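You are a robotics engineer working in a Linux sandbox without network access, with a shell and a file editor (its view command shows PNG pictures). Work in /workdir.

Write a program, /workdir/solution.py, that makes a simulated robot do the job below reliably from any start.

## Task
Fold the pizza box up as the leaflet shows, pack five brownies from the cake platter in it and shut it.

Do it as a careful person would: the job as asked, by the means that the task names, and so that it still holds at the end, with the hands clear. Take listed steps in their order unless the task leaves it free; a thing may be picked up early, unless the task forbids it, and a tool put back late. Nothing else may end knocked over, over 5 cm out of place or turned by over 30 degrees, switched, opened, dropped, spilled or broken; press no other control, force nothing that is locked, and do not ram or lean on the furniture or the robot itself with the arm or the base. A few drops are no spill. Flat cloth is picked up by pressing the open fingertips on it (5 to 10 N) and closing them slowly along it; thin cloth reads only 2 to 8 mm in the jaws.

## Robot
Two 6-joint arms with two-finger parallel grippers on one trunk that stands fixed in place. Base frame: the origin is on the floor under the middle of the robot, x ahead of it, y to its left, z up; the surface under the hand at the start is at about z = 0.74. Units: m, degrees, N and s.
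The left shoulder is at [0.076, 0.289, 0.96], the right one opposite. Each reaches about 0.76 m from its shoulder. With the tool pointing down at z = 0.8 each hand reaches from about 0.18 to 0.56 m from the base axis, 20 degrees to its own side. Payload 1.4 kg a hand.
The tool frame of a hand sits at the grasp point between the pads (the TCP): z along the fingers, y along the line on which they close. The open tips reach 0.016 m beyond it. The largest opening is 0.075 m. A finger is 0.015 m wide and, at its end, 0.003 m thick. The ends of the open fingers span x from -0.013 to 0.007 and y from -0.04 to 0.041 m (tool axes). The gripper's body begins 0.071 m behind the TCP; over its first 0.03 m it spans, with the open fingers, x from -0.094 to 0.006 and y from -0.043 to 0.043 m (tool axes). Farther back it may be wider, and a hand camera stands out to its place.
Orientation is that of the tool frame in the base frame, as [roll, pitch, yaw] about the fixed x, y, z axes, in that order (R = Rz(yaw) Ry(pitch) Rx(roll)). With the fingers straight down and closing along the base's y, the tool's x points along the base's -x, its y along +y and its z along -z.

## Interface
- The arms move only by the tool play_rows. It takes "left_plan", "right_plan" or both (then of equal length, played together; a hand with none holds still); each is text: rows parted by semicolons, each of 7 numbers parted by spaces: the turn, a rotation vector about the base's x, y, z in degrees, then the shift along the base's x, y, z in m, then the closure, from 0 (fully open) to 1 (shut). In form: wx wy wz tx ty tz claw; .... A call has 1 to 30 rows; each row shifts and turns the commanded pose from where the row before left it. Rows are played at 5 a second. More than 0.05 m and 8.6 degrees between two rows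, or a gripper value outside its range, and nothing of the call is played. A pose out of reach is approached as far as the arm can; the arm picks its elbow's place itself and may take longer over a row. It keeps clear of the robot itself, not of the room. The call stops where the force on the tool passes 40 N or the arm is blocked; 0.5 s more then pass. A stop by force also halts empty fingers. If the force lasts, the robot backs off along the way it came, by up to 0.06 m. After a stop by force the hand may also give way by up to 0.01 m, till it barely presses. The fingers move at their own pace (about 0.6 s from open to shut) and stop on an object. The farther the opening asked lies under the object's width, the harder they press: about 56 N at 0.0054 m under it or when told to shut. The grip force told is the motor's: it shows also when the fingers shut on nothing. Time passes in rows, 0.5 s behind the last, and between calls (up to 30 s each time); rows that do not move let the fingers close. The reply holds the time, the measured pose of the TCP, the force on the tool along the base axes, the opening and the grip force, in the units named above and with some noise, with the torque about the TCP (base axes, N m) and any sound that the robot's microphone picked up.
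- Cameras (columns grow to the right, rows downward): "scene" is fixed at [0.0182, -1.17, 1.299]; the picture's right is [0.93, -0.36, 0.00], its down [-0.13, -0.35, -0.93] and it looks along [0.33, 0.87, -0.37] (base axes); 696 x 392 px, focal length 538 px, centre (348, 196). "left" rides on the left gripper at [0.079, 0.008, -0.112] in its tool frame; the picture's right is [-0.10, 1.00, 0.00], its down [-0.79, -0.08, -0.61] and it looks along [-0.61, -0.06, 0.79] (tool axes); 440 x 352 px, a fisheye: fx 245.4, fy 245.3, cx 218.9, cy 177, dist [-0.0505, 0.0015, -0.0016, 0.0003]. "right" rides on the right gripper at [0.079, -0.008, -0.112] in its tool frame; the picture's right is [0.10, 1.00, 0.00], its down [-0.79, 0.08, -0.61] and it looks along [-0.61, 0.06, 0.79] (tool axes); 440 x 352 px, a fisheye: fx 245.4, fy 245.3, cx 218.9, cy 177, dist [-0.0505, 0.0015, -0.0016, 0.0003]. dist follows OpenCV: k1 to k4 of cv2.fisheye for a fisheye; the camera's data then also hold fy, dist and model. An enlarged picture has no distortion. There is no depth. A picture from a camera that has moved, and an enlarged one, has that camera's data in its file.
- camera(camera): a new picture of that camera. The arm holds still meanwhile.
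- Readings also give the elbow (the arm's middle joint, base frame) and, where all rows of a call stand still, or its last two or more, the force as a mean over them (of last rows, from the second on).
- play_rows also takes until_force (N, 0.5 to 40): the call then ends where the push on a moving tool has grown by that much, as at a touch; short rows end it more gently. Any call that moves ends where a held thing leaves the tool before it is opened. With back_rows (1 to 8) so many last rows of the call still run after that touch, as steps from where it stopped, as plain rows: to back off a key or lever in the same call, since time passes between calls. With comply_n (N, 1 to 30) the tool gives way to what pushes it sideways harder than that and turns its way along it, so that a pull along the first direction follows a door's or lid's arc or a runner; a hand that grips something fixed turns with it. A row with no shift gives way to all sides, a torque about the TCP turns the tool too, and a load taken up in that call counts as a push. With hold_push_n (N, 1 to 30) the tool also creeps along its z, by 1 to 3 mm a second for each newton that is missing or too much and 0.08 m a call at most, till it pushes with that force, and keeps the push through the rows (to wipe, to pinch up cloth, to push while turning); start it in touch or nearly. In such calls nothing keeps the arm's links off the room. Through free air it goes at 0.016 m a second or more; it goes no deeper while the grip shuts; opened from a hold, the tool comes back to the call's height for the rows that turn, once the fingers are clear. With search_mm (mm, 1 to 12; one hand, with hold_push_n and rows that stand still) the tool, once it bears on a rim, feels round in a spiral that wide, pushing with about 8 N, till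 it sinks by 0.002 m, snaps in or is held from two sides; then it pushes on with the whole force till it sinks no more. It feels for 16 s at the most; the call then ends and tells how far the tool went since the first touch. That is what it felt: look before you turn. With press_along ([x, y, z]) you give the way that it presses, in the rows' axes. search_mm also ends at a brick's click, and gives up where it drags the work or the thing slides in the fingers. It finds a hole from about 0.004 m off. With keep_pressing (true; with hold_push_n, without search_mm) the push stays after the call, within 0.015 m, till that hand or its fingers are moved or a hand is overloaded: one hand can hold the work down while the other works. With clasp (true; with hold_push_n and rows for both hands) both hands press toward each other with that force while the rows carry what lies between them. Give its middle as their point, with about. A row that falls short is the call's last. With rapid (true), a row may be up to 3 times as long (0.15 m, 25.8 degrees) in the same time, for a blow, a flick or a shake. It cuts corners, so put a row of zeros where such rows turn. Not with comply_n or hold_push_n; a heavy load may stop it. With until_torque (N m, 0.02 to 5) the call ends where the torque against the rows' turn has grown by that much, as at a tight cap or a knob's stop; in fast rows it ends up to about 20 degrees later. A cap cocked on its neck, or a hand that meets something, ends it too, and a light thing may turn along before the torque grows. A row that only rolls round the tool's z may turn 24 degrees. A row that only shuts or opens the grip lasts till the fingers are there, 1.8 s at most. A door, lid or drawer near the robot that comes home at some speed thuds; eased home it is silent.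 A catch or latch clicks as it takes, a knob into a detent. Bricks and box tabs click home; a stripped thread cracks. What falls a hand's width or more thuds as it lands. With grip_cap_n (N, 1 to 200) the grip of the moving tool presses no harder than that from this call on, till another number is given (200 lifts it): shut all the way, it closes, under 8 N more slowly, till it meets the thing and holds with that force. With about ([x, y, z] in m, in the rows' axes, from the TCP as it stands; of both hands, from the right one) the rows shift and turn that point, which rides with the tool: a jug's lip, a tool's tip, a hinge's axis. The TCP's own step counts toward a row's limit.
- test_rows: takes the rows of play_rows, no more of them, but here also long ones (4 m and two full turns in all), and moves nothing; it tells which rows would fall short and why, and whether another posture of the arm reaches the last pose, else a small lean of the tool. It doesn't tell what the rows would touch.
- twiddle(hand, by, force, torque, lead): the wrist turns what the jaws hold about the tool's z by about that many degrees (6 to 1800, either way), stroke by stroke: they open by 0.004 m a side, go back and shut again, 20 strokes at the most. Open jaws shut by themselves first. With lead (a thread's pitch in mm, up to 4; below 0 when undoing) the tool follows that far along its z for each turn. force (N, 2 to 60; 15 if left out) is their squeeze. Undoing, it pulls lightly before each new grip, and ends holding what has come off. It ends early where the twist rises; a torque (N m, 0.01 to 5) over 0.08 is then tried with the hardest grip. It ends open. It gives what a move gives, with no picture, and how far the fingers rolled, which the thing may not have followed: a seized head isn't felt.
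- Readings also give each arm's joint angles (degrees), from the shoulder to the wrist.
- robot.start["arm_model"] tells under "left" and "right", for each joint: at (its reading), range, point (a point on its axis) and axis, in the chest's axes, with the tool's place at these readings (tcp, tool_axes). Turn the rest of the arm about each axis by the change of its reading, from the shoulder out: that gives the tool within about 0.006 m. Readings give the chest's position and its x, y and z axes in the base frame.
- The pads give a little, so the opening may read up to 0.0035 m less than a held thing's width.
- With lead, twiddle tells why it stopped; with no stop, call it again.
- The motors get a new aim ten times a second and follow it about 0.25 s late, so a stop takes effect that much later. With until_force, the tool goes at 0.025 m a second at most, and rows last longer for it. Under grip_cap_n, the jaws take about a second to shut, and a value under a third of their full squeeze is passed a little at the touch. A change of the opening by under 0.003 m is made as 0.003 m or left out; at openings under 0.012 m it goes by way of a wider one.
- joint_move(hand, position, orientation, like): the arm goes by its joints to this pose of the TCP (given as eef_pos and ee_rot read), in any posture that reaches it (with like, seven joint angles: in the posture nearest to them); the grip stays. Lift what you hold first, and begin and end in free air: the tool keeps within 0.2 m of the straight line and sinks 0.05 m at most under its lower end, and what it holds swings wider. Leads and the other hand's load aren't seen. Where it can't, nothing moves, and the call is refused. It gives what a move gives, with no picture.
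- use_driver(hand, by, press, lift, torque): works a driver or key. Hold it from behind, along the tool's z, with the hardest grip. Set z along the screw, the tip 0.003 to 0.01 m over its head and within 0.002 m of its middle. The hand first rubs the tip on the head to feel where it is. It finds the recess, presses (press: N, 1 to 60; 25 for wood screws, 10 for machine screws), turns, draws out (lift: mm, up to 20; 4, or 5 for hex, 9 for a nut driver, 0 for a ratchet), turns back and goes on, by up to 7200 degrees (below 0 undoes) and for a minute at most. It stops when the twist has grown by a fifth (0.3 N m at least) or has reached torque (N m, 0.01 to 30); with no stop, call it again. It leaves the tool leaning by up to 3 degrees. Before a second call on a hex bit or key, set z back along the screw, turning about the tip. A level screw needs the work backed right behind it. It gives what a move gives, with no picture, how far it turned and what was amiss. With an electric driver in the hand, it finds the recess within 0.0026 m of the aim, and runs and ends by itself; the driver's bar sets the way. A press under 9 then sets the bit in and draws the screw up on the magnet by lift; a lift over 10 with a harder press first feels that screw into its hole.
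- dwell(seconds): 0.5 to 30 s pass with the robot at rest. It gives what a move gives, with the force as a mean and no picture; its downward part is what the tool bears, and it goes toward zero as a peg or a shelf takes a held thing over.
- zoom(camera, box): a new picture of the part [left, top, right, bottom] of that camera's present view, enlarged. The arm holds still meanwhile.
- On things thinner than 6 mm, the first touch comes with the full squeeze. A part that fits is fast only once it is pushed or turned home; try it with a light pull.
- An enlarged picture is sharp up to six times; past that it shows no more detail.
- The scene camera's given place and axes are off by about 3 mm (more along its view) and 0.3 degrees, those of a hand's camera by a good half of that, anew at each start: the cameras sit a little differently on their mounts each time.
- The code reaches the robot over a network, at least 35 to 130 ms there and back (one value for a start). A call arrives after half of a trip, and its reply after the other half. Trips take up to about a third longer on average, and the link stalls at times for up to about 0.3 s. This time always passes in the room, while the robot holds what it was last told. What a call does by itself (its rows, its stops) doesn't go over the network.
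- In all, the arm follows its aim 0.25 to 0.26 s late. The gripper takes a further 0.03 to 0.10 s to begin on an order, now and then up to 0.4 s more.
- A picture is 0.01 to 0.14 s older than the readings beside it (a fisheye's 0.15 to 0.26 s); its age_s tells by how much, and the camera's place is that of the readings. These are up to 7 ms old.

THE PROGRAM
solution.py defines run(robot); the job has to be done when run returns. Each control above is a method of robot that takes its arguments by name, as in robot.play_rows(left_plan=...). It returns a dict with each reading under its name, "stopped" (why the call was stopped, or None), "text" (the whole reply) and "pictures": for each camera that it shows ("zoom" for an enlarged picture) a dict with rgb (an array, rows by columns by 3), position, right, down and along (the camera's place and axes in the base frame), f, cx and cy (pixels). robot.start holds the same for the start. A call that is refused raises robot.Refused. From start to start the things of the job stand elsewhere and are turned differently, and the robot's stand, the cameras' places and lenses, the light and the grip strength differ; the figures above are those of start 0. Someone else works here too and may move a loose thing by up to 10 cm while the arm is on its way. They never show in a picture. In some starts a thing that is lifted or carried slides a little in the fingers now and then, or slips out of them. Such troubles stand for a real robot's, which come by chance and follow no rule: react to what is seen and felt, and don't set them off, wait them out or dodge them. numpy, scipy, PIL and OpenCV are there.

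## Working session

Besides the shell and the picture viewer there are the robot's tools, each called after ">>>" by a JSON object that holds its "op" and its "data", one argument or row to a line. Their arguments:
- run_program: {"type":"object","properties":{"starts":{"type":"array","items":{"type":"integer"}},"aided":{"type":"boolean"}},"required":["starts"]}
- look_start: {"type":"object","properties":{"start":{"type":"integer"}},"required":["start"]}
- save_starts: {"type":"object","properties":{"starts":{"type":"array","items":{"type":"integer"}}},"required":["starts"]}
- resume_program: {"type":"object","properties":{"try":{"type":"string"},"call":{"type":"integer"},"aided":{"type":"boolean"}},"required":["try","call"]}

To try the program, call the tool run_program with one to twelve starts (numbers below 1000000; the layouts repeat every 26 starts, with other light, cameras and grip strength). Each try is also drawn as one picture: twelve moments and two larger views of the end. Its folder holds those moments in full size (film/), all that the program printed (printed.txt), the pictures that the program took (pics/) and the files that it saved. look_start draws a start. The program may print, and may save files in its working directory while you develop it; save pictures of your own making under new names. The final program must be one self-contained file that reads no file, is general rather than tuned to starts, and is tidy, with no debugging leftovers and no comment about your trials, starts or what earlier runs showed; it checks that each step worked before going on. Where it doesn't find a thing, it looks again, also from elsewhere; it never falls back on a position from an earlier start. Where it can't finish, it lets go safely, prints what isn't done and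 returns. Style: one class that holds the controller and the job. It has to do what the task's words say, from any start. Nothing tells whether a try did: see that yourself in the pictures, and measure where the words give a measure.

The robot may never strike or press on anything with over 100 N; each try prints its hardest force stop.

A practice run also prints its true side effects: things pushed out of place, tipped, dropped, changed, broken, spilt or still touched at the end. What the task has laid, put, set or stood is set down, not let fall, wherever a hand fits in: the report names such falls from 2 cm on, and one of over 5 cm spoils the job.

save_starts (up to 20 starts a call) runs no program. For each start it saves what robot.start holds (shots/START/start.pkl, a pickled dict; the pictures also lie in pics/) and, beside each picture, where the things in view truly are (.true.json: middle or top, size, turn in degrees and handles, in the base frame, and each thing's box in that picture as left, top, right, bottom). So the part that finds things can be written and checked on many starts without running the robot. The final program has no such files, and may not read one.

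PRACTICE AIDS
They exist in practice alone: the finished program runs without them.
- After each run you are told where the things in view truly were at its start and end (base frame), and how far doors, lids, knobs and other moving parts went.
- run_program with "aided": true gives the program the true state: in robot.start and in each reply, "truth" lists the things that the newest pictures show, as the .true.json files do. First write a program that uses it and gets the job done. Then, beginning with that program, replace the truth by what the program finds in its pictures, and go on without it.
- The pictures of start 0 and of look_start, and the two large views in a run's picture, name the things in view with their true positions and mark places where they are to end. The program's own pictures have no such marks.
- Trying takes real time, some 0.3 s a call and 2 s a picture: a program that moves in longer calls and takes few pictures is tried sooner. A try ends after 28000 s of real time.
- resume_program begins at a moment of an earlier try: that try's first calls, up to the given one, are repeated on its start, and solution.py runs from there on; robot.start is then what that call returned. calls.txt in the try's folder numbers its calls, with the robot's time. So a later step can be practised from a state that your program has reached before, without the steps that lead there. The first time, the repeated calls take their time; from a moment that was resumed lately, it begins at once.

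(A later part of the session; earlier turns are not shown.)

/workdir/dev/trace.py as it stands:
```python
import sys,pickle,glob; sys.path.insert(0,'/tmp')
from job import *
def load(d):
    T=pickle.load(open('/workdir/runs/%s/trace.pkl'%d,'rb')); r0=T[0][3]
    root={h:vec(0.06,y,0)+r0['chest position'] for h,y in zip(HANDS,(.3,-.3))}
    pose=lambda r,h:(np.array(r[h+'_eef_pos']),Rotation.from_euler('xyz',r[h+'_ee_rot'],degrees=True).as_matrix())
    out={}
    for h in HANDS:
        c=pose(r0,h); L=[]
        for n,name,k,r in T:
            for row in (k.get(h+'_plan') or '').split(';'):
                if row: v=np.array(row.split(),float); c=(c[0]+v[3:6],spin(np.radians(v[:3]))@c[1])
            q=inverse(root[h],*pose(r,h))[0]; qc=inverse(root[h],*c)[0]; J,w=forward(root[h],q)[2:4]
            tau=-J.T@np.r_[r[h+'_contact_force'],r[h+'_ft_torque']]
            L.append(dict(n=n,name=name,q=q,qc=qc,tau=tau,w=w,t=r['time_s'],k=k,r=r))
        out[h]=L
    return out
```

View /workdir/runs/054_start4/film.png

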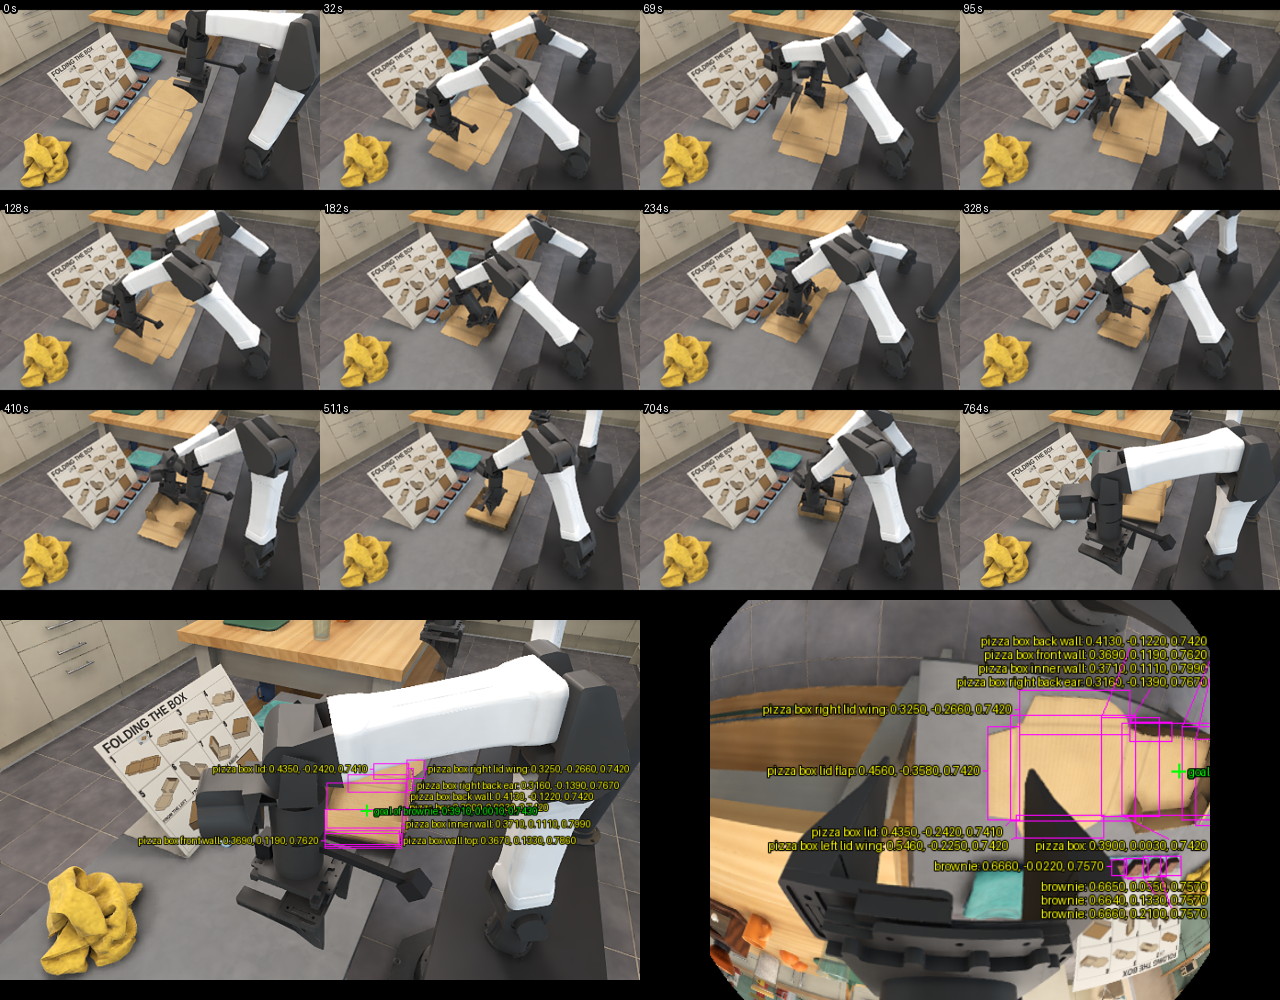

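```bash
cd /workdir; cat /tmp/e.py | head -60; python3 - <<'E'
import sys; sys.path.insert(0,'/workdir/dev')
from trace import *
E
cat /tmp/q.py
```

```text
def steps(j):
    rng = np.random.default_rng(START)
    cmd = {h: j.read_pose(h) for h in HANDS}
    def play(qs, still, rapid=False):
        plans = {}
        for h in HANDS:
            rows = []
            for q in qs[h]:
                tcp, tool = forward(j.root[h], q)[:2]
                rows.append(np.r_[np.degrees(rotvec_of(tool @ cmd[h][1].T)), tcp - cmd[h][0], 0.5]); cmd[h] = tcp, tool
            rows += [vec(0, 0, 0, 0, 0, 0, 0.5)] * still
            plans[h + '_plan'] = ';'.join(' '.join('%.5f' % v for v in r) for r in rows)
        j.reading = j.robot.play_rows(**plans, **({'rapid': True} if rapid else {}))
    Q = {h: inverse(j.root[h], *cmd[h])[0] for h in HANDS}
    poses = [(0.45, 0.13, 0.10, -90, 0), (0.27, 0.15, 0.1, 0, 0), (0.55, 0.2, 0.12, 0, 25), (0.36, 0.14, 0.08, -45, 0)]
    for x, y, z, yaw, pitch in poses:
        T = {h: inverse(j.root[h], vec(x, y * SIDE[h], TABLE + z), attitude(yaw * SIDE[h], pitch))[0] for h in HANDS}
        n = int(max(np.abs(T[h] - Q[h]).max() for h in HANDS) / 0.2) + 2
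        play({h: [Q[h] + (T[h] - Q[h]) * (1 - np.cos(np.pi * s) + 2 * s) / 4 for s in np.arange(1, n + 1) / n] for h in HANDS}, 1, True); Q = T
        j.robot.dwell(seconds=0.5)
        for k in range(12):
            size = rng.choice([0.4, 0.8, 1.5, 3]); n = rng.choice([1, 1, 3])
            T = {h: Q[h] + np.radians(rng.uniform(-1, 1, 6) * size) for h in HANDS}
            play({h: [Q[h] + (T[h] - Q[h]) * s for s in np.arange(1, n + 1) / n] for h in HANDS}, 1); Q = T
            if k % 6 == 5: j.robot.dwell(seconds=1.5)
def run(robot): main(robot, steps)
exec(open('/workdir/dev/trace.py').read())
np.set_printoptions(precision=2,suppress=True,linewidth=200,sign='+')
D=[]
for i,(d,h) in enumerate(product(('055_start1','055_start13','056_start20'),HANDS)):
    L=load(d)[h]
    for a,b in zip(L,L[1:]):
        if b['name']!='play_rows': continue
        D.append((i,0 if b['k'].get('rapid') else b['k']['left_plan'].count(';'),np.degrees(b['q']-a['q']),np.degrees(b['qc']-b['q']),b['w'],np.degrees(b['qc']-a['qc']),np.degrees(a['qc']-a['q'])))
I,N,DQ,LAG,W,DC,L0=map(np.array,zip(*D))
for k in range(6):
    m=(np.abs(DQ[:,k])>0.12)&(N>0); s=np.sign(DQ[:,k])
    A=np.c_[s,s*np.abs(W[:,k]),W[:,k],np.eye(6)[I]]
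    x=np.linalg.lstsq(A[m],LAG[m,k],rcond=None)[0]; r=LAG[:,k]-A@x
    print('J%d n%d'%(k+1,m.sum()),x,'rms %.2f'%r[m].std(),'W %.1f..%.1f'%(W[:,k].min(),W[:,k].max()))
    print('    short-by per arm',vec(*[(r*s)[m&(I==i)].mean() for i in range(6)]),'| rapid,1,3 rows',vec(*[(r*s)[(np.abs(DQ[:,k])>0.12)&(N==n)].mean() for n in (0,1,3)]),vec(*[(r*s)[(np.abs(DQ[:,k])>0.12)&(N==n)].std() for n in (0,1,3)]),'| size',vec(*[(r*s)[m&(np.abs(DQ[:,k])>a)&(np.abs(DQ[:,k])<=b)].mean() for a,b in ((0,.3),(.3,.6),(.6,1.2),(1.2,5))]))
    st=(np.abs(DQ[:,k])<=0.12); print('    stuck n%d max lag'%st.sum(),np.sort(LAG[st,k])[[0,1,2,-3,-2,-1]])
```

```bash
cd /workdir; sed -i "s/,'056_start20')/)/; s/np.eye(6)\[I\]/np.eye(4)[I]/; s/for i in range(6)\])/for i in range(4)])/" /tmp/q.py; python3 /tmp/q.py; python3 - <<'E'
exec(open('/workdir/dev/trace.py').read())
np.set_printoptions(precision=2,suppress=True,linewidth=200,sign='+')
L=load('055_start1')['left']
for a,b in list(zip(L,L[1:]))[:17]:
    print(b['name'][:4],b['k'].get('left_plan','').count(';'),'%.1f'%(b['t']-a['t']),'dc',np.degrees(b['qc']-a['qc']),'lag',np.degrees(b['qc']-b['q']),'F',np.array(b['r']['left_contact_force']))
E
```

```text
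J1 n129 [+0.22 -0.   +0.   +0.01 -0.   -0.   +0.06] rms 0.14 W 0.0..0.0
    short-by per arm [+0.03 +0.02 -0.03 -0.01] | rapid,1,3 rows [-0.04 +0.01 -0.02] [+0.13 +0.14 +0.14] | size [-0.06 +0.01 +0.04 +0.03]
    stuck n63 max lag [-0.36 -0.34 -0.29 +0.36 +0.36 +0.38]
J2 n89 [+0.26 +0.04 -0.02 -0.03 -0.08 +0.19 +0.04] rms 0.24 W 6.1..11.7
    short-by per arm [+0.01 +0.   +0.   -0.01] | rapid,1,3 rows [+0.05 +0.   -0.  ] [+0.24 +0.25 +0.22] | size [-0.09 +0.08 +0.03 +0.02]
    stuck n103 max lag [-1.27 -1.05 -1.   +1.   +1.01 +1.11]
J3 n127 [+0.38 -0.01 +0.04 -0.34 -0.19 -0.33 -0.17] rms 0.31 W 3.6..6.4
    short-by per arm [-0.01 +0.04 +0.01 -0.04] | rapid,1,3 rows [+0.19 -0.   +0.  ] [+0.41 +0.27 +0.35] | size [-0.05 -0.1  +0.07 +0.06]
    stuck n65 max lag [-0.83 -0.8  -0.71 +0.46 +0.48 +0.56]
J4 n126 [+0.2  +0.19 -0.17 +0.1  -0.08 -0.07 +0.11] rms 0.25 W -0.5..1.1
    short-by per arm [-0.06 +0.02 +0.01 +0.02] | rapid,1,3 rows [-0.02 +0.04 -0.08] [+0.4  +0.23 +0.28] | size [-0.03 +0.03 +0.02 +0.  ]
    stuck n66 max lag [-0.49 -0.49 -0.48 +0.61 +0.62 +0.97]
J5 n123 [+0.33 +0.17 -0.21 -0.01 -0.02 +0.04 -0.02] rms 0.15 W -0.2..0.2
    short-by per arm [-0.04 +0.01 +0.03 +0.  ] | rapid,1,3 rows [-0.07 -0.01 +0.02] [+0.14 +0.15 +0.13] | size [-0.04 -0.   -0.01 +0.06]
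    stuck n69 max lag [-0.48 -0.45 -0.42 +0.5  +0.58 +0.74]
J6 n126 [+0.27 +0.22 +2.91 +0.07 -0.05 -0.03 +0.21] rms 0.18 W -0.0..0.0
    short-by per arm [-0.02 +0.01 +0.02 -0.01] | rapid,1,3 rows [+0.13 -0.01 +0.01] [+0.16 +0.17 +0.18] | size [-0.07 +0.05 -0.02 +0.08]
    stuck n66 max lag [-0.3  -0.29 -0.25 +0.48 +0.5  +0.57]
play 9 2.7 dc [ -8.77 +24.82 -12.16 -12.35  +0.32 +81.13] lag [-0.15 +0.36 -0.34 -0.3  +0.08 +0.55] F [-1.4 +0.7 -0.4]
dwel 0 1.0 dc [+0. +0. +0. +0. +0. +0.] lag [-0.14 +0.35 -0.32 -0.3  +0.08 +0.56] F [-1.2 +0.9 +0.5]
play 1 1.0 dc [+0.72 -0.57 +0.72 -0.3  -0.12 +0.52] lag [+0.33 -0.2  +0.48 -0.16 +0.02 +0.63] F [+0.4 -0.8 +0.3]
play 3 1.3 dc [-0.31 -0.07 -0.59 -0.15 -0.47 -0.38] lag [+0.05 -0.25 -0.12 -0.34 -0.23 +0.29] F [-0.8 +1.8 +0.2]
play 1 1.0 dc [-0.36 -0.54 +0.75 +0.03 -0.61 +0.2 ] lag [-0.13 -0.71 +0.35 -0.04 -0.57 +0.35] F [+1. -1. +0.]
play 1 0.9 dc [+0.23 +0.56 +0.15 -0.38 +0.54 +0.02] lag [+0.   -0.25 +0.17 -0.21 -0.04 +0.18] F [+0.3 +0.3 +0.1]
play 1 1.0 dc [+1.81 -1.85 -2.51 +2.13 +2.17 +2.26] lag [+0.29 -1.25 -0.73 +0.6  +0.34 +0.53] F [-0.3 -0.1 -0.9]
play 1 0.9 dc [-1.71 +0.84 +1.83 +2.78 -2.1  -0.11] lag [-0.32 -0.47 +0.31 +0.33 -0.24 +0.34] F [+2.2 +0.1 +0.3]
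dwel 0 2.1 dc [+0. +0. +0. +0. +0. +0.] lag [-0.29 -0.42 +0.21 +0.39 -0.24 +0.37] F [+0.4 +0.1 +0.3]
play 3 1.3 dc [+2.31 +0.96 -1.52 +1.61 -1.73 +1.99] lag [+0.28 +0.42 -0.58 +0.24 -0.31 +0.33] F [-1.1 +0.8 -0.2]
play 1 1.0 dc [-0.31 -1.48 -0.71 -0.24 -1.18 +0.4 ] lag [+0.03 -0.79 -0.84 +0.14 -0.43 +0.37] F [-0.5 -0.3 -0.2]
play 3 1.4 dc [-0.13 +0.04 -0.25 +0.4  -0.21 -0.2 ] lag [+0.   -0.75 -0.15 -0.12 -0.51 +0.16] F [-0.1 +0.  -0.8]
play 1 0.9 dc [+0.13 -0.03 +0.07 +0.27 +0.18 -0.11] lag [+0.15 -0.73 -0.12 +0.23 -0.29 +0.06] F [+0.9 -0.1 -1.1]
play 1 1.0 dc [+0.23 +1.41 +0.83 +0.87 +0.78 +0.29] lag [+0.2  +0.59 +0.15 +0.49 +0.14 +0.35] F [+0.2 +0.2 +0.8]
play 1 0.9 dc [+0.01 +0.46 -0.33 +0.43 +0.04 -0.56] lag [+0.26 +0.71 -0.07 +0.6  +0.15 -0.03] F [-0.2 -0.3 +0. ]
dwel 0 2.0 dc [+0. +0. +0. +0. +0. +0.] lag [+0.26 +0.7  -0.09 +0.62 +0.15 -0.03] F [-0.1 +0.  -0.7]
play 10 2.8 dc [ -4.44 -29.74 +48.06 -23.91  +2.71 -96.13] lag [-0.31 -0.72 +0.28 -0.03 +0.42 -0.41] F [+1.4 -0.8 -0.4]
```

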